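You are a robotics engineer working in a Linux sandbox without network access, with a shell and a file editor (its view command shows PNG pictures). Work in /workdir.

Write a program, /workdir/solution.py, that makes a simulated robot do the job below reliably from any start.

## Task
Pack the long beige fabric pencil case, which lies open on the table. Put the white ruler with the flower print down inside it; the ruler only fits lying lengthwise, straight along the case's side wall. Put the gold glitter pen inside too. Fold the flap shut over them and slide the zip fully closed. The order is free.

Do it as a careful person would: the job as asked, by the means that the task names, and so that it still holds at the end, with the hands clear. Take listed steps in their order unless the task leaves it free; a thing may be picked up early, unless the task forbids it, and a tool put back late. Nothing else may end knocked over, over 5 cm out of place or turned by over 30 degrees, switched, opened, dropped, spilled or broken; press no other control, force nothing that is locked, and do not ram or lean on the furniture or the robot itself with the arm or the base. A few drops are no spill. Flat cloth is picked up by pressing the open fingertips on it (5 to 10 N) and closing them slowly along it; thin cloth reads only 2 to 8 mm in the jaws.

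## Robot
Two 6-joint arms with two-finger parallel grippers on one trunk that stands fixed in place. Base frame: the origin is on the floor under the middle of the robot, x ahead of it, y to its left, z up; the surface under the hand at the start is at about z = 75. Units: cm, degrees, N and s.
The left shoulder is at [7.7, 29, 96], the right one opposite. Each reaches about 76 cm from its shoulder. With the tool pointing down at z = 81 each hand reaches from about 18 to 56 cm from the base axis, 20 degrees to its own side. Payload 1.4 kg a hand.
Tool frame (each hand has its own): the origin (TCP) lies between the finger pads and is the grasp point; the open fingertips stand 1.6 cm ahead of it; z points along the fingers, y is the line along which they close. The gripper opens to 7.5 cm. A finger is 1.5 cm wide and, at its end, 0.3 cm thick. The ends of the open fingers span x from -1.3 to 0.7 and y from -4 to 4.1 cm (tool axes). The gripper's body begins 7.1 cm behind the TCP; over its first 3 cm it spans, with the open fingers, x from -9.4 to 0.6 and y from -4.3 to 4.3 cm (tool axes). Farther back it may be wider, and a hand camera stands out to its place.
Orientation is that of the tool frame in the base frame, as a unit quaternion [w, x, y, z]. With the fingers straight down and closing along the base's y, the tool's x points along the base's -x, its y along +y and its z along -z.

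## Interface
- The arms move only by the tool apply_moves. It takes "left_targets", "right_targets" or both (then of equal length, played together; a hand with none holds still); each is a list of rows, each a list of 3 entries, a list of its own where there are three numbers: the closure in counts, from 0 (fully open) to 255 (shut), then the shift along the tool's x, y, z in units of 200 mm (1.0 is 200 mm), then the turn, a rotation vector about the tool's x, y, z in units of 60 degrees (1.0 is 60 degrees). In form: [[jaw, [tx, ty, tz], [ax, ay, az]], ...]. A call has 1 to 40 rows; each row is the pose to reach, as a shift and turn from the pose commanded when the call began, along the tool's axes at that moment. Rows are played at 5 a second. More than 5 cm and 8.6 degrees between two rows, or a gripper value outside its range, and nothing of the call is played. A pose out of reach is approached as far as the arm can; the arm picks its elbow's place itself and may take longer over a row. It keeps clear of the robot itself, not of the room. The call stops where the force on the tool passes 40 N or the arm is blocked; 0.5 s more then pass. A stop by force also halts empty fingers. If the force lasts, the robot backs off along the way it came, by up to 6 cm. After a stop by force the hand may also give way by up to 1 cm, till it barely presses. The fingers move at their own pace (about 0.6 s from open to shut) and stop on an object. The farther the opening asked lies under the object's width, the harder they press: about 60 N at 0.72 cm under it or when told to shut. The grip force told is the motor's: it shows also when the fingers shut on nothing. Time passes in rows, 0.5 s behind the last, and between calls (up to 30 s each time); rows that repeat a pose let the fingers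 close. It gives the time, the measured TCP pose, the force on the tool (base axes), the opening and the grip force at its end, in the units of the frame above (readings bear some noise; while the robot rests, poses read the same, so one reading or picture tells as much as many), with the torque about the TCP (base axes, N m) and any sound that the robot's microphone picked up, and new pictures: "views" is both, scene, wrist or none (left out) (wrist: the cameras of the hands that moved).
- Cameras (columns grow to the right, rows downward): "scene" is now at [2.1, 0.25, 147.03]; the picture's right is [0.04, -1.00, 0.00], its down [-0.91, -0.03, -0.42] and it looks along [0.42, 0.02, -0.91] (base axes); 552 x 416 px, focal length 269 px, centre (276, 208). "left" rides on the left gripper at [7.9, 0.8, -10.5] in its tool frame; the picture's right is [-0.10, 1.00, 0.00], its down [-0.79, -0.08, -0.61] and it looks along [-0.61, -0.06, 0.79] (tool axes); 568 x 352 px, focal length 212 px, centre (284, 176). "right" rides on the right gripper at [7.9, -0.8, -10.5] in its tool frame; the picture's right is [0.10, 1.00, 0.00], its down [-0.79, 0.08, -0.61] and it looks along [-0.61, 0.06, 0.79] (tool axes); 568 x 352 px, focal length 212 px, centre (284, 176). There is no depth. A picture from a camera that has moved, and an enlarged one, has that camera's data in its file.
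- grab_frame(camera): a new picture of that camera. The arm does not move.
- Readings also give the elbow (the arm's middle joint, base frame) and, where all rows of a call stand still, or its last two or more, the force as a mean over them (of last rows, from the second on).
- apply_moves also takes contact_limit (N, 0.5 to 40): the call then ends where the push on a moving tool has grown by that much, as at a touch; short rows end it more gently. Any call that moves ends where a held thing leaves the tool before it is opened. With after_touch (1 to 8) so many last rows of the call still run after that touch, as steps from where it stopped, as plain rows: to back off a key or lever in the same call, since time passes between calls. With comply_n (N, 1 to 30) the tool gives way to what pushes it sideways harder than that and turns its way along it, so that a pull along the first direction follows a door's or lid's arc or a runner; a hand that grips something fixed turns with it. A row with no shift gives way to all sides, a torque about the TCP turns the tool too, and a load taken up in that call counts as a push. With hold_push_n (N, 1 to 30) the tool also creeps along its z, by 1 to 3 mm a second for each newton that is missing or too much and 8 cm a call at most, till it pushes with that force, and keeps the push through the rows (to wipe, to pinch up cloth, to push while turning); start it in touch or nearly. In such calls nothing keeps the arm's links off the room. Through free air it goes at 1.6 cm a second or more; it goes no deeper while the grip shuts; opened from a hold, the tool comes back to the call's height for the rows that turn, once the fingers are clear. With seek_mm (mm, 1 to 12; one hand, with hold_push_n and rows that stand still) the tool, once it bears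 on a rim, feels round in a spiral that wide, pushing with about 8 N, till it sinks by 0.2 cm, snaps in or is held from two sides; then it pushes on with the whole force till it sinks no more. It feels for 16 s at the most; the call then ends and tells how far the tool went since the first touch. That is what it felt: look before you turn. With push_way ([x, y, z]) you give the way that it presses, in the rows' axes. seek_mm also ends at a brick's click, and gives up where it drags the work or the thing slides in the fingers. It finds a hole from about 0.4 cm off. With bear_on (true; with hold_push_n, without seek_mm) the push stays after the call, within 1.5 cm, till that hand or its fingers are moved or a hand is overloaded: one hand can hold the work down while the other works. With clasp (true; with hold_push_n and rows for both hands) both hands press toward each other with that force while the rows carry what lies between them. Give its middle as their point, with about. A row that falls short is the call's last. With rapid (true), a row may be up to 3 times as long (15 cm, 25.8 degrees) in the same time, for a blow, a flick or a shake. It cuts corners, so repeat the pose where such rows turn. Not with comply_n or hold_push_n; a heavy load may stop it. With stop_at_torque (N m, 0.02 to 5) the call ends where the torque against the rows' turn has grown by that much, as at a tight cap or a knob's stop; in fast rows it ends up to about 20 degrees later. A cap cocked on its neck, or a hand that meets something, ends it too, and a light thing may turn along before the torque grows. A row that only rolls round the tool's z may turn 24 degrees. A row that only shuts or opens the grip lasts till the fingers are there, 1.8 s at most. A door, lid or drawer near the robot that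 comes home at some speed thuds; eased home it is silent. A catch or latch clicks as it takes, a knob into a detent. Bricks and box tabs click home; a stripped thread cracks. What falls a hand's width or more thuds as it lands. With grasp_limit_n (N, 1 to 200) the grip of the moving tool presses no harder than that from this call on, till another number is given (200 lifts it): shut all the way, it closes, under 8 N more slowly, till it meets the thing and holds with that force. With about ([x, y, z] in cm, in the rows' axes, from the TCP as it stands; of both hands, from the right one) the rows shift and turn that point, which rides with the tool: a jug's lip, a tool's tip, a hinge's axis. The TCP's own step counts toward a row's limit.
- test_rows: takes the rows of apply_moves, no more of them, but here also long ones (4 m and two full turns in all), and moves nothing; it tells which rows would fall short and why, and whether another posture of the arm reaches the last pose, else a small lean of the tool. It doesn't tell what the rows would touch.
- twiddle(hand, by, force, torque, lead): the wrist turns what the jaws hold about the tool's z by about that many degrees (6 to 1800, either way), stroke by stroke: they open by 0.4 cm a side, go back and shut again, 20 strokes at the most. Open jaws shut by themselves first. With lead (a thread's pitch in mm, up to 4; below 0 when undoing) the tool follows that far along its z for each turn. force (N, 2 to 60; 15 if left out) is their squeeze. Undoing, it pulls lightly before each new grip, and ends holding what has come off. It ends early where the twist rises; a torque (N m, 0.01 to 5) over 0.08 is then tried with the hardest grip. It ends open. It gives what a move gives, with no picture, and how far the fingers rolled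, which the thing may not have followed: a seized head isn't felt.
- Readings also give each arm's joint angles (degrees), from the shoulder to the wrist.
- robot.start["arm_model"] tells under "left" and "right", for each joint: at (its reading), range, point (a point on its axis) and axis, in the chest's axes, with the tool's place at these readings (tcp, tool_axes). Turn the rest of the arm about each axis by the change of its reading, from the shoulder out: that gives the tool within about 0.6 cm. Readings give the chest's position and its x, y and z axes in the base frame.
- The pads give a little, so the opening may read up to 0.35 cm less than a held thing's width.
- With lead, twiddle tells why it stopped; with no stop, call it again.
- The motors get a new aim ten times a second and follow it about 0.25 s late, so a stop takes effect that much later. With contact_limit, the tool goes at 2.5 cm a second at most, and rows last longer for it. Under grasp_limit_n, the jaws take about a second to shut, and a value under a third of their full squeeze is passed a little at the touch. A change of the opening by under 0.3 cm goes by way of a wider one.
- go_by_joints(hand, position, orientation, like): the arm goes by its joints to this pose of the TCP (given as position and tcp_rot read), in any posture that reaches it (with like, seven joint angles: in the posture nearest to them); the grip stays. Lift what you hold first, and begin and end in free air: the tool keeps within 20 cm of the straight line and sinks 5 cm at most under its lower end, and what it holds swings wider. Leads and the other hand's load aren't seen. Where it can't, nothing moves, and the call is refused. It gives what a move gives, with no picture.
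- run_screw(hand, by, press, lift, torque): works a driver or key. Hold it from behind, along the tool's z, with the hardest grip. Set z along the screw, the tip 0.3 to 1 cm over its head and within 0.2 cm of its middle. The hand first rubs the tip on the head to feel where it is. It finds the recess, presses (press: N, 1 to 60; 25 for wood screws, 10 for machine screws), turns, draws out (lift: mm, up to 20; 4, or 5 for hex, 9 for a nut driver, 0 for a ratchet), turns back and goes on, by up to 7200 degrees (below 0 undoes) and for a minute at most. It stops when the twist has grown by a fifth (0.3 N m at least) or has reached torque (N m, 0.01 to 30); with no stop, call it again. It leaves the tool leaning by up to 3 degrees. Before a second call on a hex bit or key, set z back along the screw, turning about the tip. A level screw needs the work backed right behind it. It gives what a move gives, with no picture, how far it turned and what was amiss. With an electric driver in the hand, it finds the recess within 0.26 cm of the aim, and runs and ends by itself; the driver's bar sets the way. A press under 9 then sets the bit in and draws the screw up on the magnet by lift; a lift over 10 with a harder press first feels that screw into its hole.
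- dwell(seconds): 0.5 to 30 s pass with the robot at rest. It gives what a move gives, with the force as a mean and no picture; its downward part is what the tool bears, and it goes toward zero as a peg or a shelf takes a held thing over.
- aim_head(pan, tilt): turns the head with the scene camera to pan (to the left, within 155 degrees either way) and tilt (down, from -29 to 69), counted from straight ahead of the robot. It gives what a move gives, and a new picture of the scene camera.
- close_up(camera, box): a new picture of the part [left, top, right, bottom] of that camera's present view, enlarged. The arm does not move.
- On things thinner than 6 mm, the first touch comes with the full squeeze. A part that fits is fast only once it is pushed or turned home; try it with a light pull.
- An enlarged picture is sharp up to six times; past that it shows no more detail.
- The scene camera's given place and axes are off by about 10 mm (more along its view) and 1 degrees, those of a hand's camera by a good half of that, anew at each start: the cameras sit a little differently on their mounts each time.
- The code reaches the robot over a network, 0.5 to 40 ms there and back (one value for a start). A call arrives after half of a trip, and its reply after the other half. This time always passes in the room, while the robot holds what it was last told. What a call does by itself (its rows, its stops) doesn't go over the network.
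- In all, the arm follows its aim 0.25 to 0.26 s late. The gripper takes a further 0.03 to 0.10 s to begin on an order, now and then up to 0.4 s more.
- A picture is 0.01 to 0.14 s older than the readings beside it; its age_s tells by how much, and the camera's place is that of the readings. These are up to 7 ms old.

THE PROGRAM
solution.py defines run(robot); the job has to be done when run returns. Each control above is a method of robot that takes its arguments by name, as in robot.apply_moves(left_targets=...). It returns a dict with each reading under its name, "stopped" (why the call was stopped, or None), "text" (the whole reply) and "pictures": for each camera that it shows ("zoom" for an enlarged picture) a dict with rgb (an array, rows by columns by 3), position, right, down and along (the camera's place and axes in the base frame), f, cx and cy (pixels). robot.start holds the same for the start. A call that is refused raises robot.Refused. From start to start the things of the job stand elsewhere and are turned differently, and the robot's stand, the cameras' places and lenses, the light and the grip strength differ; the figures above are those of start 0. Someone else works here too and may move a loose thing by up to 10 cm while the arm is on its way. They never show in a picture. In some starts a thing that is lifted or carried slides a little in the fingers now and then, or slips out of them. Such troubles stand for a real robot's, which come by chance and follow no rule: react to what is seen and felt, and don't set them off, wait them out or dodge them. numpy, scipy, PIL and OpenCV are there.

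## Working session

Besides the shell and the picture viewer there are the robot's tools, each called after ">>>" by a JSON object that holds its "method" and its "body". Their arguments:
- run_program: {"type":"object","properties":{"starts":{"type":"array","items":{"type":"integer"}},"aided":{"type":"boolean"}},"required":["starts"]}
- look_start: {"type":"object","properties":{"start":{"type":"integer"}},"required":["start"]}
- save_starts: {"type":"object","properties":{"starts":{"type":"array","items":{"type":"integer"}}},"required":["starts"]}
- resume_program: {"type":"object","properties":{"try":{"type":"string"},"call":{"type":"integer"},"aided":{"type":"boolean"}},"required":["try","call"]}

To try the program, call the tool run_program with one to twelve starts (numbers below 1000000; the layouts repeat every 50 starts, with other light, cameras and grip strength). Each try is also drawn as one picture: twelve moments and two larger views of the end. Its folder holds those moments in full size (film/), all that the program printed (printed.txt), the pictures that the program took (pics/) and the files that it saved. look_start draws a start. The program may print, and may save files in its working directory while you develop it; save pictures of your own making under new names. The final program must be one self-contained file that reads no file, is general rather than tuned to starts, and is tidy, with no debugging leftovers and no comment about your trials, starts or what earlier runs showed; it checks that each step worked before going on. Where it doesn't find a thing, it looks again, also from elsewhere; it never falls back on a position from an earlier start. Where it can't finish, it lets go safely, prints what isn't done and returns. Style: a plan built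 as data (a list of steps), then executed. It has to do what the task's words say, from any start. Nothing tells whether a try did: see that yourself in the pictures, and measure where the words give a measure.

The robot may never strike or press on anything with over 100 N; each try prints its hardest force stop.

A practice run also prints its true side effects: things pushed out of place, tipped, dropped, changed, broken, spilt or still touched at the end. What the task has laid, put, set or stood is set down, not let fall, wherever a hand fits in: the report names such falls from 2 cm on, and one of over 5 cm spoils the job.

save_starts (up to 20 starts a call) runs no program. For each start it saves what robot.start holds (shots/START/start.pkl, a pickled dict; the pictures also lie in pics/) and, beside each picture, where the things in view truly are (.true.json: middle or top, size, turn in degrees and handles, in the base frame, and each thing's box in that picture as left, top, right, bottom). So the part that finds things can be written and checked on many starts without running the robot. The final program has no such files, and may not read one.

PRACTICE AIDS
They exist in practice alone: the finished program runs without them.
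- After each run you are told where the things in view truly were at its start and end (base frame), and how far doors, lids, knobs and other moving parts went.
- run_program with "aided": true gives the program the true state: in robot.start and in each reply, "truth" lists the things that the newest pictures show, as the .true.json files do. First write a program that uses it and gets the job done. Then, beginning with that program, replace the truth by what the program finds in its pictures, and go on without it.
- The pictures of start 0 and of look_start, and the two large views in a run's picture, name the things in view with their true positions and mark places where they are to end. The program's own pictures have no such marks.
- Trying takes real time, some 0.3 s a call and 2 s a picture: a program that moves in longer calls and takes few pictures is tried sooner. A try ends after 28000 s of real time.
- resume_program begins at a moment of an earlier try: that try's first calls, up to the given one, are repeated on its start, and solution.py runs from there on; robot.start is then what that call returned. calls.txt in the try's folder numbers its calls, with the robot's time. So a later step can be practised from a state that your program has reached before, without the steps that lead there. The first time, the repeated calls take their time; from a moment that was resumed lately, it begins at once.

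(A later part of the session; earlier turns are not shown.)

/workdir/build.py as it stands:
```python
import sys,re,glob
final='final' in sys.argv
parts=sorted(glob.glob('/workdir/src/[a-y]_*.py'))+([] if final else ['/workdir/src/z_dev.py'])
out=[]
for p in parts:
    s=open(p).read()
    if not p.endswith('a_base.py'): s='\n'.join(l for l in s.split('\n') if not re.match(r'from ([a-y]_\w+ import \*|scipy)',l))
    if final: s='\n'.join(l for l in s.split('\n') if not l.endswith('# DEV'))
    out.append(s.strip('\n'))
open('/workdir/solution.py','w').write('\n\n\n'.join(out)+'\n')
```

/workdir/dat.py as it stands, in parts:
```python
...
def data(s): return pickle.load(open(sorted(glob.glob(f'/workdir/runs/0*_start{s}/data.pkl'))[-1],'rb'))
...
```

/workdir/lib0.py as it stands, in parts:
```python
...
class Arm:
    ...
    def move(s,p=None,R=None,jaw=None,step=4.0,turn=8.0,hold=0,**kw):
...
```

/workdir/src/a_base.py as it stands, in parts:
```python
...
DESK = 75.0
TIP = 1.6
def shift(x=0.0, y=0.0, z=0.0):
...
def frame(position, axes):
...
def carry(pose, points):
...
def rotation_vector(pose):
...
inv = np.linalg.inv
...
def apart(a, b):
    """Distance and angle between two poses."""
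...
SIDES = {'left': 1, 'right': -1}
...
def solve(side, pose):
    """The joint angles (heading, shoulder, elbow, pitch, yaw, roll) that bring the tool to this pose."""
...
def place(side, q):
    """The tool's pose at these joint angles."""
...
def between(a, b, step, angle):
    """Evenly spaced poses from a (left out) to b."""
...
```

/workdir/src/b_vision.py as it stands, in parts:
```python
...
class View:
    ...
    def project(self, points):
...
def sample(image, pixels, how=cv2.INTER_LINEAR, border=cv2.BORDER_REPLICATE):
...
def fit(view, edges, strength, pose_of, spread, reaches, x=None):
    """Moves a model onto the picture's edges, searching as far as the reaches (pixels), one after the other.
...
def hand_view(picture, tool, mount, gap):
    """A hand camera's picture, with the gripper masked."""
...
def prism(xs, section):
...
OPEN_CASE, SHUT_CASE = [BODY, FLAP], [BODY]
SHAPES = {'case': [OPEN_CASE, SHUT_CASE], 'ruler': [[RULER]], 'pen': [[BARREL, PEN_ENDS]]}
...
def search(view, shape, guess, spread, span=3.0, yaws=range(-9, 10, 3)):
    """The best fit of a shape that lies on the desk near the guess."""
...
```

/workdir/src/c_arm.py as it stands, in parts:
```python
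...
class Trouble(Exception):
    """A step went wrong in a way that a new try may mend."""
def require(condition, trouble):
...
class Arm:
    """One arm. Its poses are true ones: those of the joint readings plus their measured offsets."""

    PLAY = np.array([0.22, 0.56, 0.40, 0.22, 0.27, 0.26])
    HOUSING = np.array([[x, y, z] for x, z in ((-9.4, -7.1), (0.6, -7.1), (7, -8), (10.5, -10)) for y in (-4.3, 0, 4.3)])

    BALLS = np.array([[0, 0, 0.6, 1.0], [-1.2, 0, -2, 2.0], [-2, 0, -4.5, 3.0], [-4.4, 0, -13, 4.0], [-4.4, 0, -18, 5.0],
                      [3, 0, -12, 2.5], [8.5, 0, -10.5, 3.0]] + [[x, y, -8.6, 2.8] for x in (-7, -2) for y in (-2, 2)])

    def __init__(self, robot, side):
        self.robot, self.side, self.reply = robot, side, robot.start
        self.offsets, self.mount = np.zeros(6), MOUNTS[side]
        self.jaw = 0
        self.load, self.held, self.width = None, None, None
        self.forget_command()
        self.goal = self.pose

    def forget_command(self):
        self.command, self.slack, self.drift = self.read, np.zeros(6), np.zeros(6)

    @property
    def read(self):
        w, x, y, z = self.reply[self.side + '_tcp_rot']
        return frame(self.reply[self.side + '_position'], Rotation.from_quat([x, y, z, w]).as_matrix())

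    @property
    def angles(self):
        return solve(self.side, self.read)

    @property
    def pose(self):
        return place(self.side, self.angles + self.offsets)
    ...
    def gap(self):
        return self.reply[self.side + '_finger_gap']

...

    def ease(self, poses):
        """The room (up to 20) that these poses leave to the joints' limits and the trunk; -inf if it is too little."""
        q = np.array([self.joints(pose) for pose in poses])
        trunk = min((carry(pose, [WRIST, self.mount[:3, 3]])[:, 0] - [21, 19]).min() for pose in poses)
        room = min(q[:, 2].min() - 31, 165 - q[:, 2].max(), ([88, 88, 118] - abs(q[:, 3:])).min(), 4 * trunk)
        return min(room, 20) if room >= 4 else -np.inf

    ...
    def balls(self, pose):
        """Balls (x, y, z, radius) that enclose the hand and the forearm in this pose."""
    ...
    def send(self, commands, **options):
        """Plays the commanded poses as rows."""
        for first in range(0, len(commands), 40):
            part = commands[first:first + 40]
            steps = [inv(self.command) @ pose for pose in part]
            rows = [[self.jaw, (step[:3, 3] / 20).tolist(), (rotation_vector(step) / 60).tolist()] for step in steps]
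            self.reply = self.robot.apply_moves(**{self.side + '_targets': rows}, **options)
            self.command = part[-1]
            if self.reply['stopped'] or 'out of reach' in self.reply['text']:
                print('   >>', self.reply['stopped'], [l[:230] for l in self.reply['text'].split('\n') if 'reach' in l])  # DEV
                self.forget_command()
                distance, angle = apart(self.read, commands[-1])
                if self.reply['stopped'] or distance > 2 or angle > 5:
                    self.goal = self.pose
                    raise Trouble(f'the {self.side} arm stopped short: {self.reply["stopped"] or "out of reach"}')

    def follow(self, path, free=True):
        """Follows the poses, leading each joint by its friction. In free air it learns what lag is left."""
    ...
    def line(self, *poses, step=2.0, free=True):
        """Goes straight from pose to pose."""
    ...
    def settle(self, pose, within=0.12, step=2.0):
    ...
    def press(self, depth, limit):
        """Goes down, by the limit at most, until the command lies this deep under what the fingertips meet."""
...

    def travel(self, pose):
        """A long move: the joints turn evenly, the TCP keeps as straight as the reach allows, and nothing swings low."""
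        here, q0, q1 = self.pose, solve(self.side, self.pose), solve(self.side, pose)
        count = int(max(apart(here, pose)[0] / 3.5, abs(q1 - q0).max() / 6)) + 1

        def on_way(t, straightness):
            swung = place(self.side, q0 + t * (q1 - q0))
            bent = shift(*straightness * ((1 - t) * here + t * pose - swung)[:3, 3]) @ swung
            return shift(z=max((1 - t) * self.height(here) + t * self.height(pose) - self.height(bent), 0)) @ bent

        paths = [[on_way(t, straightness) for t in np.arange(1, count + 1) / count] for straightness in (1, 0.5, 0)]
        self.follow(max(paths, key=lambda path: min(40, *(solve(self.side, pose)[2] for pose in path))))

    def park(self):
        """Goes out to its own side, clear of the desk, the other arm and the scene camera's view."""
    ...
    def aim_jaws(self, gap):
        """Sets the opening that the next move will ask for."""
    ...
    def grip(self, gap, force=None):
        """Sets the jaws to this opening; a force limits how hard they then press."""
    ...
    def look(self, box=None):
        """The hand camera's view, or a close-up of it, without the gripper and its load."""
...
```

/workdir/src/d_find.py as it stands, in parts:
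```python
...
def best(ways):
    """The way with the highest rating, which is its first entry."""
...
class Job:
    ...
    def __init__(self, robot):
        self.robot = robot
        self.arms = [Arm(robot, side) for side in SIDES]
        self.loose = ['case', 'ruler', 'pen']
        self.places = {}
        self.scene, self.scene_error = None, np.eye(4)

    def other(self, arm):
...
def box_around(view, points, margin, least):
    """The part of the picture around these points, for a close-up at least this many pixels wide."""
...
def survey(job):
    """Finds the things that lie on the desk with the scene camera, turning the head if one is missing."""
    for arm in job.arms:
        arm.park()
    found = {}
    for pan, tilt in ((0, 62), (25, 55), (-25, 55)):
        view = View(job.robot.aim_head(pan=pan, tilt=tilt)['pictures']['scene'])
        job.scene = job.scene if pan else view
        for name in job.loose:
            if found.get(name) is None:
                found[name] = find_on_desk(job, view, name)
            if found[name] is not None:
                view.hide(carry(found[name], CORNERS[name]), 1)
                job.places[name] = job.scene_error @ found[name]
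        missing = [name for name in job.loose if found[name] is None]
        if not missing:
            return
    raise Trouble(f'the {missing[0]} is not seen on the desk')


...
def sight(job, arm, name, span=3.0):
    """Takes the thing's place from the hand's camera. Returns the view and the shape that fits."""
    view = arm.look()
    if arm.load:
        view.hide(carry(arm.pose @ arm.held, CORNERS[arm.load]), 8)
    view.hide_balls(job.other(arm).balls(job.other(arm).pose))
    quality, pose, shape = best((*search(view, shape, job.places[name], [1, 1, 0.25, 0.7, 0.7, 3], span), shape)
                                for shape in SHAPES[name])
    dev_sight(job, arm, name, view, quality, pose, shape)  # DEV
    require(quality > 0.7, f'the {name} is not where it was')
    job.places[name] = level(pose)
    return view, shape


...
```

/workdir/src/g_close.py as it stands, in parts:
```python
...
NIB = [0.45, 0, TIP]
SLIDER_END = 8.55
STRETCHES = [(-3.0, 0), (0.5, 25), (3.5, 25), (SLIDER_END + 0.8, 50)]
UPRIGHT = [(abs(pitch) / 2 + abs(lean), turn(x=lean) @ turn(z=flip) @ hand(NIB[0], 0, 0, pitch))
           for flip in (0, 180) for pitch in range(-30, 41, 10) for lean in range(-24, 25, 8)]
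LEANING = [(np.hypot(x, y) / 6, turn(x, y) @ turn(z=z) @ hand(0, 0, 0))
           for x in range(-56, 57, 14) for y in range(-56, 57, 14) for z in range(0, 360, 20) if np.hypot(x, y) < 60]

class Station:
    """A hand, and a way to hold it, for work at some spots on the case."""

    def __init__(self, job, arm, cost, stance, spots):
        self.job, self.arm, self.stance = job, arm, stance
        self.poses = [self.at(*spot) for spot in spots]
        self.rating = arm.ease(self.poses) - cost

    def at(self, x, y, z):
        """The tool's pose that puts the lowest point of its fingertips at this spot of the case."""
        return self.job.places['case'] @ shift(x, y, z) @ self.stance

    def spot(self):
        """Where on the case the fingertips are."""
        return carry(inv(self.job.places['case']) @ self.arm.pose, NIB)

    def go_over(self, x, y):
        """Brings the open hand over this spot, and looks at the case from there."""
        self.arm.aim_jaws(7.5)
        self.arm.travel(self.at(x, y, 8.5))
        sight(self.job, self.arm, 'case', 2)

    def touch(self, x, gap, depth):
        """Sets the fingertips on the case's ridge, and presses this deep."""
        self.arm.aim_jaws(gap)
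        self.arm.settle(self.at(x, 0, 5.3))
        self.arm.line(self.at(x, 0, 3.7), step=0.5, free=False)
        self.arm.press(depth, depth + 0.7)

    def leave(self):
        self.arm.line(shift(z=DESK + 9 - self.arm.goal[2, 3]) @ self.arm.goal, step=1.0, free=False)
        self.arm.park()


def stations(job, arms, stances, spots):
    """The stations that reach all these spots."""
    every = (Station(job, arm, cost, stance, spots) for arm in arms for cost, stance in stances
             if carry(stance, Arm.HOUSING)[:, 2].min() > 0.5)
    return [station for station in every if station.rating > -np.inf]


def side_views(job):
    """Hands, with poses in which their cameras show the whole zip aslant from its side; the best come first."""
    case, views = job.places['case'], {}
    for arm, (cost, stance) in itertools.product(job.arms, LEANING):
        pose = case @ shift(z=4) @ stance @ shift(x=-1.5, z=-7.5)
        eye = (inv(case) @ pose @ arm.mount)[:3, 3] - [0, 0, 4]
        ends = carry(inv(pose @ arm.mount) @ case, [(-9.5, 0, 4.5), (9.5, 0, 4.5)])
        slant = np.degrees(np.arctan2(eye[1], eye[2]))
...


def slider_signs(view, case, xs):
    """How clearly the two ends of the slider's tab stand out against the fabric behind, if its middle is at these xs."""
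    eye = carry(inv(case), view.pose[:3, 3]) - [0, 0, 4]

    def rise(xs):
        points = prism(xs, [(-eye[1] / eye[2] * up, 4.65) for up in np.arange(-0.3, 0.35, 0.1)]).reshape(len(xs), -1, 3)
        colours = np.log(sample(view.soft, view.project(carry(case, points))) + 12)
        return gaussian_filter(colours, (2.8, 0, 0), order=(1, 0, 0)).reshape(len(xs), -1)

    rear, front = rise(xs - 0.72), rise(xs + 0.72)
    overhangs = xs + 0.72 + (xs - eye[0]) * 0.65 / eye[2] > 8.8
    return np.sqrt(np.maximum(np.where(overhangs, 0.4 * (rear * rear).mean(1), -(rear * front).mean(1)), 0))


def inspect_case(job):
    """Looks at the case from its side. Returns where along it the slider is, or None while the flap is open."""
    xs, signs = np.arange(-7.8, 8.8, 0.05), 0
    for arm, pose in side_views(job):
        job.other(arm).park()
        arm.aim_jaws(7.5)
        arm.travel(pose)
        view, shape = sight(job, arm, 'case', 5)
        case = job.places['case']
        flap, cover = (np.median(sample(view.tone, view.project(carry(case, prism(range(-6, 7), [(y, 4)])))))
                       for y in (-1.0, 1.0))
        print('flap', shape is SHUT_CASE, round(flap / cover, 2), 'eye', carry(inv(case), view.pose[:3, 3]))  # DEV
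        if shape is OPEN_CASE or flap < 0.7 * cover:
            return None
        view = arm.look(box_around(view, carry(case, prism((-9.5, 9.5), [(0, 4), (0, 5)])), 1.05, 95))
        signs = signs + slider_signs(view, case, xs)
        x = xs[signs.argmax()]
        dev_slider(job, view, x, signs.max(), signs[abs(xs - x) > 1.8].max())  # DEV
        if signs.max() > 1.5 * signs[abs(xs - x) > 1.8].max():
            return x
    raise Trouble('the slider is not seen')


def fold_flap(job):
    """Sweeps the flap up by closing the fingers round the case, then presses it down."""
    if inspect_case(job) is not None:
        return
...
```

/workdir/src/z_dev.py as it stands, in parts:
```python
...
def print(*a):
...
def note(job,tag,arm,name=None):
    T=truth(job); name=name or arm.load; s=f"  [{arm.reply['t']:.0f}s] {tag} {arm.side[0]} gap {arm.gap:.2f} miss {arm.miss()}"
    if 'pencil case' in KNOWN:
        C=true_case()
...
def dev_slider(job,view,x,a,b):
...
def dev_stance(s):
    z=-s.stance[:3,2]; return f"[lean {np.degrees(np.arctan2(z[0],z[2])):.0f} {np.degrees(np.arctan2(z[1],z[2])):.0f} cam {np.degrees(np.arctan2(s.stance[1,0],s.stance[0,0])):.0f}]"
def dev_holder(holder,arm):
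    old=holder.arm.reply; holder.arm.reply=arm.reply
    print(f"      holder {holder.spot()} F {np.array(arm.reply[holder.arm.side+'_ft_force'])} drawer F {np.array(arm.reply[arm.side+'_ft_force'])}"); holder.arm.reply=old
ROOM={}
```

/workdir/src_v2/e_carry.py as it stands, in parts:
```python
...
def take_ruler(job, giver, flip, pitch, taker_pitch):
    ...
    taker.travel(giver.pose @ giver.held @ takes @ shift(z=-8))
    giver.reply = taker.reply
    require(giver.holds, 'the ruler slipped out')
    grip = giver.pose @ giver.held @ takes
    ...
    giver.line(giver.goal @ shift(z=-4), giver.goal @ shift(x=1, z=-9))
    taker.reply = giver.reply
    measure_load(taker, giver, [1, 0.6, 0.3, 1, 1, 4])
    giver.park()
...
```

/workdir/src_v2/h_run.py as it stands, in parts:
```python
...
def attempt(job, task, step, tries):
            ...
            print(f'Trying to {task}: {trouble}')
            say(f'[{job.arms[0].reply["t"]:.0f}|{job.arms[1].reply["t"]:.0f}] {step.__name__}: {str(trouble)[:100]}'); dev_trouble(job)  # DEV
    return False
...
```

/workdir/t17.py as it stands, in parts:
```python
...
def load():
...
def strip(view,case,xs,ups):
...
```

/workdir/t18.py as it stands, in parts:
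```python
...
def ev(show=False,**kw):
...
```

>>> {"method": "run_program", "body": {"starts": [153], "aided": true}}

```text
start 153: the program ran to its end; ended at 72 s after 56 calls; force stops 0; side effects: none; picture: runs/027_start153/film.png
truly, at the start (base frame, cm): floral ruler middle [43.5, 9.4, 75.1], turned -100.0 degrees; pencil case top [55.0, -5.0, 75.3], turned -90.0 degrees; glitter pen middle [47.1, -6.2, 75.6], turned 67.0 degrees; pencil case flap middle [51.8, -5.0, 78.9], turned to 110.0 degrees (shut 0.0, open 110.0); key ring middle [54.6, -16.1, 76.9], turned to -0.2 degrees (shut -5.0, open 110.0); pencil case middle [55.0, -5.0, 77.0], turned -90.0 degrees; rubber stamp middle [65.0, 39.0, 78.9], turned -90.0 degrees; stapler arm middle [65.5, 53.8, 79.1], turned to -0.0 degrees (shut 0.0, open 9.0); stapler middle [65.5, 54.0, 76.6], turned -84.0 degrees
truly, at the end (base frame, cm): floral ruler middle [43.5, 9.4, 75.1], turned -100.0 degrees; pencil case top [55.0, -5.0, 75.3], turned -90.0 degrees; glitter pen middle [47.1, -6.2, 75.6], turned 67.0 degrees; pencil case flap middle [51.8, -5.0, 78.9], turned to 110.0 degrees (shut 0.0, open 110.0)
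truly, parts that move: pencil case flap turns from 0 (shut) to 110 (open) degrees: 110 at the start, 110 to 110 on the way, 110 at the end; key ring turns from -5 (shut) to 110 (open) degrees: -0.2 at the start, -0.2 to -0.2 on the way, -0.2 at the end; stapler arm turns from 0 (shut) to 9 (open) degrees: -0 at the start, -0 to -0 on the way, -0 at the end; top pedestal drawer slides from 0 (shut) to 455 (open) mm: 0 at the start, 0 to 0 on the way, 0 at the end
```

```bash
cd /workdir; cat runs/027_start153/log.txt; cat > t19.py <<'E'
from dat import *
from a_base import *
np.set_printoptions(precision=2,suppress=True,linewidth=200)
R=data(153); T=[];Q=[]
for side,qc,q,F,M in R:
    p=place(side,q); tau=[]
    for d in np.eye(6):
        p2=place(side,q+d*0.01); v=(p2[:3,3]-p[:3,3])/100/np.radians(.01); w=np.radians(rotation_vector(p2@inv(p)))/np.radians(.01)
        tau.append(-(v@F+w@M))
    T.append(tau); Q.append(qc-q)
T=np.array(T);Q=np.array(Q); print(len(T))
for j in range(6):
    k=np.polyfit(np.radians(Q[:,j]),T[:,j],1); print(j,k,'res',np.std(T[:,j]-np.polyval(k,np.radians(Q[:,j]))).round(3),'range',Q[:,j].min().round(2),Q[:,j].max().round(2))
for r,t,q in list(zip(R,T,Q))[:16]: print(r[3],t,q)
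E
python t19.py
```

```text
skip -35 0 40
skip 0 -40 0
skip 25 25 180
skip -30 -30 90
skip -35 0 40
skip 0 -40 0
skip 25 25 180
skip -30 -30 90
28
0 [54.96 -0.01] res 0.246 range -0.53 0.88
1 [62.97 -0.06] res 0.415 range -1.01 3.6
2 [47.58 -0.01] res 0.413 range -1.03 1.14
3 [16.33 -0.13] res 0.327 range -4.52 0.8
4 [11.09 -0.06] res 0.167 range -1.56 0.54
5 [2.94 0.03] res 0.072 range -0.53 0.57
[2.3, 1.4, 1.3] [0.31 0.27 0.91 0.52 0.14 0.02] [ 0.24 -0.31  0.45 -0.41 -0.37  0.47]
[0.6, 1.5, -0.7] [-0.29 -0.18 -0.39 -0.19 -0.19  0.11] [ 0.26  0.24 -0.56  0.26 -0.   -0.19]
[-3.1, 0.2, 0.4] [-0.1  -0.22 -1.01 -0.73 -0.04 -0.04] [-0.05  0.48 -0.56  0.28  0.13 -0.3 ]
[0.1, -1.2, 1.7] [ 0.35  0.44  0.23 -0.1   0.25 -0.06] [ 0.07  0.54  0.36 -0.33  0.37 -0.25]
[-0.8, 0.3, 5.8] [-0.06  1.45  0.43 -0.47 -0.02  0.04] [ 0.09  1.17  0.76 -1.46  0.12 -0.28]
[-0.5, 0.4, 10.2] [-0.12  2.7   1.11 -0.64 -0.06  0.02] [ 0.05  2.13  1.07 -2.73  0.05 -0.25]
[-1.4, -0.1, 14.7] [ 0.04  3.87  1.42 -0.97 -0.    0.01] [-0.07  3.22  1.14 -3.88  0.05 -0.25]
[0.4, 0.3, -1.8] [-0.11 -0.43 -0.15  0.21 -0.02 -0.01] [-0.1  -0.6  -0.59  0.31  0.05 -0.13]
[-0.8, 0.9, 1.3] [-0.26  0.19 -0.23 -0.37 -0.1   0.11] [-0.14  0.64  0.09  0.15  0.51  0.15]
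[-0.4, -0.1, 1.5] [-0.01  0.32 -0.01 -0.21 -0.08  0.01] [-0.05  0.48  0.24 -0.24  0.4  -0.08]
[-2.5, 0.5, 5.1] [-0.2   0.92 -0.48 -0.91 -0.26  0.07] [-0.05  1.32 -0.12 -1.03  0.33 -0.17]
[-3.2, 0.3, 6.8] [-0.11  1.26 -0.58 -1.18 -0.35  0.11] [ 0.16  1.89  0.3  -2.44 -0.15 -0.36]
[-0.4, -3.3, 11.7] [ 0.96  3.21  1.18 -0.95 -0.44  0.19] [ 0.59  2.78  0.75 -3.31 -0.94  0.08]
[-0.5, -0.3, -2.2] [ 0.11 -0.61 -0.39  0.14  0.14 -0.09] [ 0.05 -1.01 -0.36  0.32 -0.62  0.25]
[-0.1, 0.1, -3.0] [-0.06 -0.64 -0.59  0.16 -0.02 -0.02] [ 0.37 -0.4  -1.03  0.8  -0.5  -0.53]
[-4.1, -1.1, 0.3] [ 0.36 -0.41 -1.44 -1.03  0.18 -0.01] [ 0.1   0.55 -0.55 -0.17 -0.12  0.28]
```

```bash
cd /workdir; cat > t20.py <<'E'
import t18
from t18 import *
def signs(view,case,d=0.35,sg=4,lone=0.4,p=1,ups=(-0.3,0.35),eps=0):
    eye = carry(inv(case), view.pose[:3, 3]) - [0, 0, 4]
    def colours(x): return np.log(strip(view,case,x,np.arange(*ups,0.1))+12)
    def rise(x): return gaussian_filter(colours(x),(2.8,0,0),order=(1,0,0)).reshape(len(x),-1)
    rear,front=rise(xs-0.72),rise(xs+0.72)
    over = xs + 0.72 + (xs - eye[0]) * 0.65 / eye[2] > 8.8
    e=np.sqrt(np.maximum(np.where(over,lone*(rear*rear).mean(1),-(rear*front).mean(1)),0))
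    warmth=gaussian_filter(colours(xs-d)@[1,0,-1],(sg,0))
    g=np.maximum(np.median(warmth,0)-warmth,0).mean(1)
    return np.sqrt(e*(g+eps)**p)
t18.signs=signs
ev(show=True); ev(d=0.45,sg=3); ev(d=0.25); ev(lone=0.2); ev(lone=0.8); ev(ups=(-0.3,0.25)); ev(ups=(-0.4,0.25)); ev(ups=(-0.2,0.25));ev(p=0.5)
E
python t20.py
```

```text
Traceback (most recent call last):
  File "/workdir/t20.py", line 1, in <module>
    import t18
  File "/workdir/t18.py", line 2, in <module>
    D=load()
  File "/workdir/t17.py", line 9, in load
    for e in t11.load():
             ~~~~~~~~^^
  File "/workdir/t11.py", line 6, in load
    for e in data(s): D.append(dict(e,start=s))
                               ~~~~^^^^^^^^^^^
ValueError: dictionary update sequence element #0 has length 4; 2 is required
```

```bash
cd /workdir; mv runs/027_start153/data.pkl runs/027_start153/stiff.pkl; python t20.py
```

```text
{} worst ratios [0.74 0.79 0.82 1.05 1.14 1.31 1.35] min sign [0.014 0.014 0.015] max false [0.06  0.062 0.063] err sd 0.16 end err [-0.  -0.1 -0.  -0.2 -0.1  0.1 -0.1 -0.1 -0.  -0.1]
[('026152.3', array([1.11 , 0.89 , 0.018, 0.743, 0.024])), ('025', array([-0.86 , -0.19 ,  0.048,  0.79 ,  0.06 ])), ('026152.4', array([ 1.32 , -0.02 ,  0.016,  0.82 ,  0.02 ])), ('026152.5', array([ 1.32 , -0.12 ,  0.066,  1.047,  0.063])), ('025', array([-3.08 ,  0.03 ,  0.024,  1.144,  0.021]))]
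{'d': 0.45, 'sg': 3} worst ratios [0.75 0.83 0.83 1.14 1.19 1.32 1.34] min sign [0.012 0.012 0.015] max false [0.06  0.064 0.078] err sd 0.16 end err [-0.  -0.1  0.  -0.2 -0.   0.1 -0.1 -0.  -0.  -0.1]
{'d': 0.25} worst ratios [0.63 0.75 0.85 1.09 1.18 1.31 1.38] min sign [0.013 0.015 0.016] max false [0.059 0.061 0.061] err sd 0.16 end err [-0.  -0.1 -0.  -0.2 -0.1  0.1 -0.1 -0.1 -0.2 -0.1]
{'lone': 0.2} worst ratios [0.74 0.94 0.98 1.25 1.31 1.36 1.36] min sign [0.014 0.014 0.015] max false [0.051 0.052 0.053] err sd 0.16 end err [-0.  -0.1 -0.  -0.2 -0.1  0.1 -0.1 -0.1 -0.  -0.1]
{'lone': 0.8} worst ratios [0.66 0.69 0.74 0.88 0.96 1.13 1.19] min sign [0.014 0.014 0.015] max false [0.072 0.074 0.075] err sd 0.16 end err [-0.  -0.1 -0.  -0.2 -0.1  0.1 -0.1 -0.1 -0.  -0.1]
{'ups': (-0.3, 0.25)} worst ratios [0.81 0.82 0.86 0.99 1.06 1.31 1.38] min sign [0.013 0.016 0.016] max false [0.062 0.068 0.07 ] err sd 0.17 end err [-0.  -0.1 -0.  -0.2 -0.1  0.1 -0.1 -0.1 -0.1 -0.1]
{'ups': (-0.4, 0.25)} worst ratios [0.77 0.83 0.88 0.88 1.28 1.32 1.32] min sign [0.015 0.017 0.023] max false [0.063 0.078 0.085] err sd 0.16 end err [-0.1 -0.2 -0.1 -0.2 -0.2  0.1 -0.1 -0.1 -0.1 -0.1]
{'ups': (-0.2, 0.25)} worst ratios [0.51 0.68 0.86 0.86 0.99 1.28 1.45] min sign [0.008 0.011 0.013] max false [0.054 0.056 0.061] err sd 0.17 end err [-0.  -0.  -0.  -0.3 -0.1  0.1 -0.1  0.  -0.2 -0.1]
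{'p': 0.5} worst ratios [0.66 0.99 1.1  1.15 1.16 1.27 1.36] min sign [0.032 0.055 0.058] max false [0.085 0.104 0.146] err sd 0.16 end err [-0.  -0.1 -0.  -0.1 -0.1  0.1 -0.1 -0.1 -0.2 -0.1]
```

```bash
cd /workdir; python - <<'E'
import re
def sub(f,a,b,n=1):
    s=open(f).read(); assert a in s,(f,a); open(f,'w').write(s.replace(a,b) if n==0 else s.replace(a,b,n))
c='src/c_arm.py'
sub(c,"""    PLAY = np.array([0.22, 0.56, 0.40, 0.22, 0.27, 0.26])
""","""    PLAY = np.array([0.22, 0.56, 0.40, 0.22, 0.27, 0.26])
    STIFFNESS = np.array([70, 70, 70, 14, 11, 10])
""")
sub(c,"""for y in (-4.3, 0, 4.3)])

    BALLS""","""for y in (-4.3, 0, 4.3)])
    BALLS""")
sub(c,"""    def __init__(self, robot, side):
        self.robot, self.side, self.reply = robot, side, robot.start
""","""    def __init__(self, job, side):
        self.job, self.robot, self.side = job, job.robot, side
""")
sub(c,"""    @property
    def read(self):
        w, x, y, z = self.reply[self.side + '_tcp_rot']
        return frame(self.reply[self.side + '_position'], Rotation""","""    def reading(self, name):
        return self.job.reply[f'{self.side}_{name}']

    @property
    def read(self):
        w, x, y, z = self.reading('tcp_rot')
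        return frame(self.reading('position'), Rotation""")
sub(c,"self.reply[self.side + '_finger_gap']","self.reading('finger_gap')")
sub(c,"""    def ease(self, poses):""","""    def strained(self, pose, force):
        \"\"\"The pose to aim for, so that the soft joints make the fingertips push with this force (N) where they are.\"\"\"
        q = solve(self.side, pose)
        tips = np.array([carry(place(self.side, q + step), [0, 0, TIP]) for step in np.eye(7, 6)])
        torques = np.degrees((tips[:6] - tips[6]) / 100) @ force
        return place(self.side, q + np.degrees(torques / self.STIFFNESS))

    def ease(self, poses):""")
sub(c,"""            self.reply = self.robot.apply_moves(**{self.side + '_targets': rows}, **options)
            self.command = part[-1]
            if self.reply['stopped'] or 'out of reach' in self.reply['text']:
                print('   >>', self.reply['stopped'], [l[:230] for l in self.reply['text'].split('\\n') if 'reach' in l])  # DEV
                self.forget_command()
                distance, angle = apart(self.read, commands[-1])
                if self.reply['stopped'] or distance > 2 or angle > 5:
                    self.goal = self.pose
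                    raise Trouble(f'the {self.side} arm stopped short: {self.reply["stopped"] or "out of reach"}')
""","""            reply = self.job.reply = self.robot.apply_moves(**{self.side + '_targets': rows}, **options)
            self.command = part[-1]
            if reply['stopped'] or 'out of reach' in reply['text']:
                print('   >>', reply['stopped'], [l[:230] for l in reply['text'].split('\\n') if 'reach' in l])  # DEV
                for arm in self.job.arms if reply['stopped'] else [self]:
                    arm.forget_command()
                distance, angle = apart(self.read, commands[-1])
                if reply['stopped'] or distance > 2 or angle > 5:
                    self.goal = self.pose
                    raise Trouble(f'the {self.side} arm stopped short: {reply["stopped"] or "out of reach"}')
""")
sub(c,"""    def travel(self, pose):""","""    def push(self, force):
        \"\"\"Pushes with this force (N) on what the fingertips touch, until the next move.\"\"\"
        here = self.pose
        self.follow(between(here, self.strained(here, force), 1.5, 4), free=False)
        self.goal = here

    def travel(self, pose):""")
sub('src/d_find.py',"""        self.robot = robot
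        self.arms = [Arm(robot, side) for side in SIDES]""","""        self.robot, self.reply = robot, robot.start
        self.arms = [Arm(self, side) for side in SIDES]""")
sub('src/d_find.py',"""        self.places = {}
""","""        self.places, self.slider = {}, -7.45
""")
sub('src/e_carry.py',"    giver.reply = taker.reply\n","")
sub('src/e_carry.py',"    taker.reply = giver.reply\n","")
sub('src/h_run.py',"""    for arm in job.arms:
        arm.reply = job.robot.dwell(seconds=0.5)
""","""    job.reply = job.robot.dwell(seconds=0.5)
    for arm in job.arms:
""")
sub('src/h_run.py',"""[{job.arms[0].reply["t"]:.0f}|{job.arms[1].reply["t"]:.0f}]""","""[{job.reply["t"]:.0f}]""")
sub('src/z_dev.py',"arm.reply['t']","job.reply['t']")
s=open('src/z_dev.py').read(); i=s.index('def dev_holder'); j=s.index('ROOM={}')
open('src/z_dev.py','w').write(s[:i]+'''def dev_holder(holder,arm):
    print(f"      holder {holder.spot()} F {np.array(holder.arm.reading('ft_force'))} drawer F {np.array(arm.reading('ft_force'))}")
'''+s[j:])
E
grep -n "reply" src/*.py | grep -v "^src/c_arm"
```

```text
src/d_find.py:23:        self.robot, self.reply = robot, robot.start
src/h_run.py:6:    job.reply = job.robot.dwell(seconds=0.5)
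src/h_run.py:43:            say(f'[{job.reply["t"]:.0f}] {step.__name__}: {str(trouble)[:100]}'); dev_trouble(job)  # DEV
src/z_dev.py:17:    T=truth(job); name=name or arm.load; s=f"  [{job.reply['t']:.0f}s] {tag} {arm.side[0]} gap {arm.gap:.2f} miss {arm.miss()}"
```

```bash
cd /workdir; cat > t21.py <<'E'
from dat import *
from b_vision import *
for f in sorted(glob.glob('/workdir/runs/026_*/log.pkl')):
    L=[e for e in pickle.load(open(f,'rb')) if e['kind']=='sight' and e['name']=='case'][:9]; out=[]
    for e in L:
        pic=dict(rgb=e['rgb'],f=e['f'],cx=284,cy=176,position=[0,0,0],right=[1,0,0],down=[0,1,0],along=[0,0,1])
        v=hand_view(pic,e['tool'],inv(e['tool'])@e['cam'],e['gap'])
        q=[search(v,s,e['guess'],[1,1,.25,.7,.7,3],3)[0] for s in (OPEN_CASE,SHUT_CASE)]
        eye=carry(inv(e['pose']),e['cam'][:3,3]); fl=e['truth'].get('pencil case flap',{}).get('now',-1)
        out.append(f"[y{eye[1]:.0f} fl{fl:.0f} {q[0]:.2f} {q[1]:.2f}]")
    print(f[23:26],' '.join(out))
E
python t21.py
```

```text
128 [y-14 fl110 0.99 0.99] [y-1 fl110 0.97 0.82] [y-14 fl7 0.99 1.00] [y-14 fl7 0.99 1.00] [y9 fl7 0.62 1.00] [y0 fl9 0.58 0.92] [y-14 fl8 1.00 1.00] [y-14 fl8 0.99 1.00] [y-14 fl8 0.99 0.99]
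131 [y-14 fl110 0.93 0.93] [y-0 fl110 0.86 0.94] [y14 fl-0 0.64 1.00] [y14 fl-0 0.65 1.00] [y-14 fl-0 0.95 0.96] [y-11 fl-0 0.94 0.95] [y1 fl-0 0.63 0.89] [y-14 fl-0 0.95 0.96] [y6 fl-0 0.50 1.00]
136 [y-15 fl110 0.93 0.93] [y-2 fl110 0.99 0.83] [y-15 fl-0 0.97 0.97] [y-15 fl-0 0.96 0.96] [y-15 fl-0 0.99 0.99] [y3 fl-0 0.64 0.99] [y-2 fl-0 0.61 0.99] [y-15 fl-0 0.96 0.97] [y-8 fl-0 0.92 0.93]
142 [y16 fl110 0.93 0.79] [y-0 fl110 0.98 0.95] [y15 fl-0 0.64 0.99] [y15 fl-0 0.64 1.00] [y-11 fl-0 0.93 0.96] [y0 fl-0 0.62 1.00] [y16 fl-0 0.64 0.99] [y-11 fl-0 0.96 0.97] [y-1 fl-0 0.63 1.00]
152 [y15 fl110 0.96 0.93] [y-1 fl110 0.99 0.82] [y15 fl-0 0.62 0.99] [y15 fl-0 0.64 0.97] [y10 fl-0 0.52 0.99] [y-0 fl-0 0.64 0.99] [y15 fl-0 0.63 0.99] [y1 fl-0 0.65 1.00] [y-0 fl-0 0.60 0.99]
153 [y-14 fl110 0.95 0.95] [y-0 fl110 0.90 0.97] [y-14 fl-0 0.96 0.97] [y-14 fl-0 0.97 0.98] [y-10 fl-0 0.91 0.94] [y0 fl-0 0.64 0.98] [y-15 fl-0 0.96 0.96] [y-14 fl-0 0.94 0.94] [y-2 fl-0 0.57 1.00]
```

```bash
cd /workdir; python - <<'E'
def sub(f,a,b):
    s=open(f).read(); assert a in s,(f,a); open(f,'w').write(s.replace(a,b,1))
def block(f,a,b,new):
    s=open(f).read(); i=s.index(a); j=s.index(b,i) if b else len(s); open(f,'w').write(s[:i]+new+s[j:])
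block('src/c_arm.py','    def push(self','    def travel','''    def push(self, force, move=(0, 0, 0)):
        """Pushes with this force (N) on what the fingertips touch, while they move by so much and until the next move."""
        here = self.pose
        way = [self.strained(pose, force) for pose in between(here, shift(*move) @ here, 0.5, 1)]
        self.follow(between(here, self.strained(here, force), 1.5, 4) + way, free=False)
        self.goal = self.pose

''')
d='src/d_find.py'
sub(d,"self.places, self.slider = {}, -7.45","self.places, self.slider = {}, None")
block(d,"    quality, pose, shape = best((*search","    dev_sight",'''    fits = [(*search(view, shape, job.places[name], [1, 1, 0.25, 0.7, 0.7, 3], span), shape) for shape in SHAPES[name]]
    quality, pose, shape = next(fit for fit in fits if fit[0] > best(fits)[0] - 0.18)
''')
sub(d,'''Returns the view and the shape that fits."""''','''Returns the view and the first of its shapes that fits."""''')
g='src/g_close.py'
sub(g,'''SLIDER_END = 8.55
STRETCHES = [(-3.0, 0), (0.5, 25), (3.5, 25), (SLIDER_END + 0.8, 50)]
''','''ZIP_OPEN, ZIP_SHUT = -7.45, 8.55
STRETCHES = [(-3.0, 0), (0.5, 25), (3.5, 25), (ZIP_SHUT + 0.4, 50)]
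PRESS, HOLD, DRAW, TUG = np.array([(0, 0, -8), (0, 0, -14), (2.5, 0, -1), (7, 0, -1)])
''')
block(g,'class Station','def side_views','''class Station:
    """A hand, and a way to hold it, for work with some force at some spots on the case."""

    def __init__(self, job, arm, cost, stance, spots, force):
        self.job, self.arm, self.stance = job, arm, stance
        self.poses = [self.at(*spot) for spot in spots]
        self.rating = arm.ease(self.poses) - cost
        if self.rating > -np.inf:
            self.rating = min(self.rating, arm.ease([arm.strained(self.poses[-1], job.places['case'][:3, :3] @ force)]) - cost)

    def at(self, x, y, z):
        """The tool's pose that puts the lowest point of its fingertips at this spot of the case."""
        return self.job.places['case'] @ shift(x, y, z) @ self.stance

    def spot(self):
        """Where on the case the fingertips are."""
        return carry(inv(self.job.places['case']) @ self.arm.pose, NIB)

    def go_over(self, x, y):
        """Brings the open hand over this spot and looks at the case. Tells whether its flap stands open."""
        self.arm.aim_jaws(7.5)
        self.arm.travel(self.at(x, y, 8.5))
        return sight(self.job, self.arm, 'case', 2)[1] is OPEN_CASE

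    def touch(self, *way, depth=0.5):
        """Brings the fingertips along the way, the last spot of which is on the case's top, until they touch."""
        self.arm.settle(self.at(*way[0]))
        self.arm.line(*(self.at(*spot) for spot in way[1:]), step=0.5, free=False)
        self.arm.press(depth, depth + 0.7)
        require(self.spot()[2] > 3.0, 'the fingers found no top to the case')

    def push(self, force, along=0):
        """Pushes with this force, given in the case's axes, and moves so far along the case."""
        axes = self.job.places['case'][:3, :3]
        self.arm.push(axes @ force, along * axes[:, 0])

    def bears(self):
        return self.arm.reading('ft_force')[2] > 4 and 2.9 < self.spot()[2] < 4.6

    def rise(self):
        self.arm.line(shift(z=DESK + 9 - self.arm.goal[2, 3]) @ self.arm.goal, step=1.0, free=False)


def stations(job, arms, stances, spots, force):
    """The stations that reach all these spots, and can push with the force at the last one."""
    every = (Station(job, arm, cost, stance, spots, force) for arm in arms for cost, stance in stances
             if carry(stance, Arm.HOUSING)[:, 2].min() > 0.5)
    return [station for station in every if station.rating > -np.inf]


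def fold_flap(job):
    """Sweeps the flap up by closing the fingers round the case, then presses it down."""
    found = stations(job, job.arms, UPRIGHT, [(0, -1, 1.2), (0, -1, 8.5), (0, -1, 4)], PRESS)
    require(found, 'the case is out of reach')
    station = max(found, key=lambda station: station.rating)
    arm, at = station.arm, station.at
    print('station', station.rating, arm.side, dev_stance(station))  # DEV
    job.other(arm).park()
    station.go_over(0, -0.9)
    arm.settle(at(0, -0.9, 5.5))
    arm.line(at(0, -0.9, 1.5), step=1.0)
    for gap, y in ((6.8, -0.7), (6.1, -0.45), (5.4, -0.2), (5.4, 0)):
        arm.aim_jaws(gap)
        arm.line(at(0, y, 1.5), free=False)
    arm.grip(0, 10)
    note(job, 'squeezed', arm)  # DEV
    arm.grip(6.5)
    arm.line(at(0, 0, 6), step=1.0)
    station.go_over(0, -0.9)
    arm.aim_jaws(0)
    station.touch((0, -1.7, 6), (0, -1.5, 4.6), (0, -0.8, 3.7))
    station.push(PRESS)
    note(job, f'pressed {station.spot()} F {arm.reading("ft_force")}', arm)  # DEV
    pressed = station.bears()
    station.rise()
    require(not station.go_over(0, -0.9) and pressed, 'the flap is not shut')


''')
block(g,'def slider_signs',None,'''def slider_signs(view, case, xs):
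    """How much the slider's tab, if its middle is at these xs, stands out against the fabric: by its ends and its grey."""
    eye = carry(inv(case), view.pose[:3, 3]) - [0, 0, 4]

    def colours(xs):
        points = prism(xs, [(-eye[1] / eye[2] * up, 4.65) for up in np.arange(-0.3, 0.35, 0.1)]).reshape(len(xs), -1, 3)
        return np.log(sample(view.soft, view.project(carry(case, points))) + 12)

    rear, front = (gaussian_filter(colours(xs + end), (2.8, 0, 0), order=(1, 0, 0)) for end in (-0.72, 0.72))
    overhangs = xs + 0.72 + (xs - eye[0]) * 0.65 / eye[2] > 8.8
    ends = np.where(overhangs, 0.3 * (rear * rear).mean((1, 2)), -(rear * front).mean((1, 2)))
    warmth = gaussian_filter(colours(xs - 0.35) @ [1, 0, -1], (4, 0))
    return np.sqrt(np.sqrt(np.maximum(ends, 0)) * np.maximum(np.median(warmth, 0) - warmth, 0).mean(1))


def find_slider(job):
    """Where along the case the slider is. It looks from one side after the other until there is little doubt."""
    xs, signs, lead = np.arange(-7.8, 8.8, 0.05), 0, 0
    for arm, pose in side_views(job):
        job.other(arm).park()
        arm.aim_jaws(7.5)
        arm.travel(pose)
        view, _ = sight(job, arm, 'case', 5)
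        case = job.places['case']
        view = arm.look(box_around(view, carry(case, prism((-9.5, 9.5), [(0, 4), (0, 5)])), 1.05, 95))
        expected = ZIP_OPEN if job.slider is None else carry(inv(case), job.slider)[0]
        signs = signs + slider_signs(view, case, xs) * (1 + 1.5 * np.exp(-((xs - expected) / 1.5) ** 2))
        x = xs[signs.argmax()]
        lead = signs.max() / (signs[abs(xs - x) > 1.8].max() + 0.005)
        dev_slider(job, view, x, signs.max(), lead); print('   expected', round(expected, 2))  # DEV
        if lead > 2.5:
            break
    require(lead > 1.3, 'the slider is not seen')
    return x


def plan_stretch(job, start):
    """A station that draws the slider on from the start, and how far; and one that holds the case down, and where."""
    def drawers(arm, end):
        spots = [(start, 0, 8.5), (end, 0, 8.5), (start, 0, 4), (end + 0.5, 0, 4)]
        for station in stations(job, [arm], UPRIGHT, spots, TUG if end > ZIP_SHUT else DRAW):
            coming = [shift(-3, 9 * SIDES[arm.side], 2) @ pose for pose in station.poses[:2]]
            yield station, np.vstack([arm.balls(pose) for pose in station.poses + coming])

    def holders(arm, x):
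        found = stations(job, [arm], LEANING, [(x, 0, 8.5), (x, 0, 3.5)], HOLD)
        return [(station, x, arm.balls(station.at(x, 0, 4))) for station in found]

    ways = []
    for arm in job.arms:
        holds = [hold for x in (-7.6, -4.5, 7.6) for hold in holders(job.other(arm), x)]
        for end, merit in STRETCHES:
            for (drawer, a), (holder, x, b) in itertools.product(drawers(arm, end), holds):
                if end > min(start + 1.5, ZIP_SHUT) and not start - 4 < x < end + 4:
                    room = (cdist(a[:, :3], b[:, :3]) - a[:, 3:] - b[:, 3]).min()
                    if room > 0.5:
                        ways.append((merit + drawer.rating + holder.rating / 2 + 10 * min(room, 2.5), drawer, end, holder, x))
                        ROOM[ways[-1][1:]] = room  # DEV
    require(ways, 'the zip is out of reach')
    _, drawer, end, holder, hold = best(ways)  # DEV
    print(f'stretch {start:.1f} {end:.1f} hold {hold} room {ROOM[best(ways)[1:]]:.1f}', drawer.arm.side, round(drawer.rating), dev_stance(drawer), 'holder', round(holder.rating), dev_stance(holder))  # DEV
    return best(ways)[1:]


def draw_slider(job, start):
    """One hand holds the case down; the other pinches the slider and draws it on. Tells whether that was to its stop."""
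    drawer, end, holder, hold = plan_stretch(job, start)
    arm = drawer.arm
    arm.park()
    holder.go_over(hold, 0)
    holder.arm.aim_jaws(0)
    holder.touch((hold, -0.2, 5.3), (hold, -0.2, 3.7))
    holder.push(HOLD)
    note(job, f'held {holder.spot()} F {holder.arm.reading("ft_force")}', holder.arm)  # DEV
    drawer.go_over(start, 0)
    arm.aim_jaws(2.0)
    drawer.touch((start, 0, 5.3), (start, 0, 3.7), depth=0.45 + abs(drawer.stance[2, 1]))
    try:
        arm.grip(0, 30)
    except Trouble:
        holder.push(HOLD)
    note(job, f'pinched {drawer.spot()}', arm); dev_holder(holder, arm)  # DEV
    require(0.2 < arm.gap < 0.8, 'the fingers missed the slider')
    require(holder.bears(), 'the case is not held down')
    offset = drawer.spot()[0] - start
    drawer.push(DRAW, end - start)
    note(job, f'drawn {drawer.spot()}', arm); dev_holder(holder, arm)  # DEV
    if end > ZIP_SHUT:
        drawer.push(TUG)
        note(job, f'tugged {drawer.spot()}', arm); dev_holder(holder, arm)  # DEV
    job.slider = carry(job.places['case'], drawer.spot() - [offset, 0, 0])
    require(arm.gap > 0.2, 'the slider slipped out')
    drawer.push(DRAW / 3)
    arm.grip(2.2)
    for station in (drawer, holder):
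        station.rise()
        station.arm.park()
    note(job, 'zipped', arm)  # DEV
    return end > ZIP_SHUT


def close_zip(job):
    """Closes the zip stretch by stretch, until the slider has been drawn against its stop and is seen there."""
    home = False
    for _ in range(7):
        x = find_slider(job)
        if home and x > ZIP_SHUT - 0.3:
            return
        home = draw_slider(job, x)
    raise Trouble('the slider does not go all the way')
''')
E
cat t13.py; python build.py; python -c "import solution"
```

```text
import sys; sys.path.insert(0,'/workdir'); import numpy as np, time
exec(open('/workdir/solution.py').read())
from laytab import LAY
start=pickle.load(open('shots/0/start.pkl','rb'))
class R: pass
r=R(); r.start=start
out=[]
def print(*a): out.append(' '.join(str(x) for x in a))
for k,L in enumerate(LAY):
    job=Job(r); job.places={n:shift(x,y,75)@turn(z=w) for n,(x,y,w) in zip(('ruler','case','pen'),L)}; out.clear(); t=time.time()
    x=-7.45
    try:
        while x<8: x=plan_stretch(job,x)[1]-0.2
    except Trouble: out.append('!!')
    if len(out)==2 and min(float(o.split('room')[1].split()[0]) for o in out if 'room' in o)>2 and '!!' not in out and '24' not in ''.join(out): continue
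    s=' | '.join(' '.join(o.split()[2:]) or o for o in out).replace('left','L').replace('right','R').replace('lean ','').replace('holder','H').replace(' cam','').replace('-0 ','0 ')
    say(k,L[1],f'{time.time()-t:.0f}s',s.replace('hold ','').replace('room ',''))
```

```bash
cd /workdir; time python t13.py | cut -c1-260; printf '\nPLAN=PLAN[:2]+PLAN[4:]\n' > ex12.py; cat ex12.py >> solution.py
```

```text
Still running in the background as job /tmp/bash_jobs.1000/e273f116ddf7 (pid 6333).
```

```bash
cat /tmp/bash_jobs.1000/e273f116ddf7/stdout /tmp/bash_jobs.1000/e273f116ddf7/stderr; tail -3 /workdir/solution.py
```

```text
20 [47.6, 15.6, 125.0] 12s 0.5 7.6 1.8 L 10 [20 0 -0] H 11 [0 56 -180] | 9.0 -7.6 3.7 L 15 [10 0 -0] H 12 [-34 45 25]
24 [48.0, -5.2, -159.0] 13s 0.5 7.6 1.2 R 5 [30 0 -0] H 6 [50 -50 42] | 9.0 -7.6 2.9 R 15 [10 0 -0] H 10 [-21 -57 -17]
28 [38.1, 3.2, 172.0] 22s 0.5 7.6 3.3 R 2 [0 16 -0] H 7 [0 -42 15] | 3.5 -7.6 2.9 L 14 [10 0 -0] H 10 [-21 57 17] | 9.0 -7.6 2.5 L -2 [-10 -8 -1] H 10 [-21 57 17]
31 [48.1, 1.1, -13.0] 12s 0.5 7.6 3.0 L 10 [-20 0 180] H 11 [0 -56 180] | 9.0 -7.6 2.5 R -14 [-22 -24 172] H 15 [-15 29 -159]
36 [51.7, 3.9, 177.0] 9s 0.5 7.6 2.0 L -11 [31 -16 9] H 10 [50 50 -42] | 9.0 -4.5 2.6 L -11 [31 -16 9] H 13 [17 43 -5]
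42 [34.8, -6.0, 161.0] 21s 0.5 7.6 2.1 R 12 [0 8 -0] H 4 [0 -56 0] | 3.5 -7.6 2.4 L 11 [0 -8 -0] H 10 [-21 57 17] | 9.0 -7.6 2.6 L -16 [-10 -16 -3] H 13 [-17 43 5]
46 [43.7, 7.4, -175.0] 13s 0.5 7.6 2.3 L 7 [10 -8 1] H 11 [17 43 -20] | 9.0 -4.5 1.6 L 12 [0 -8 -0] H 11 [0 56 -0]

real	12m3.877s
user	11m16.135s
sys	0m0.904s
ROOM={}

PLAN=PLAN[:2]+PLAN[4:]
```

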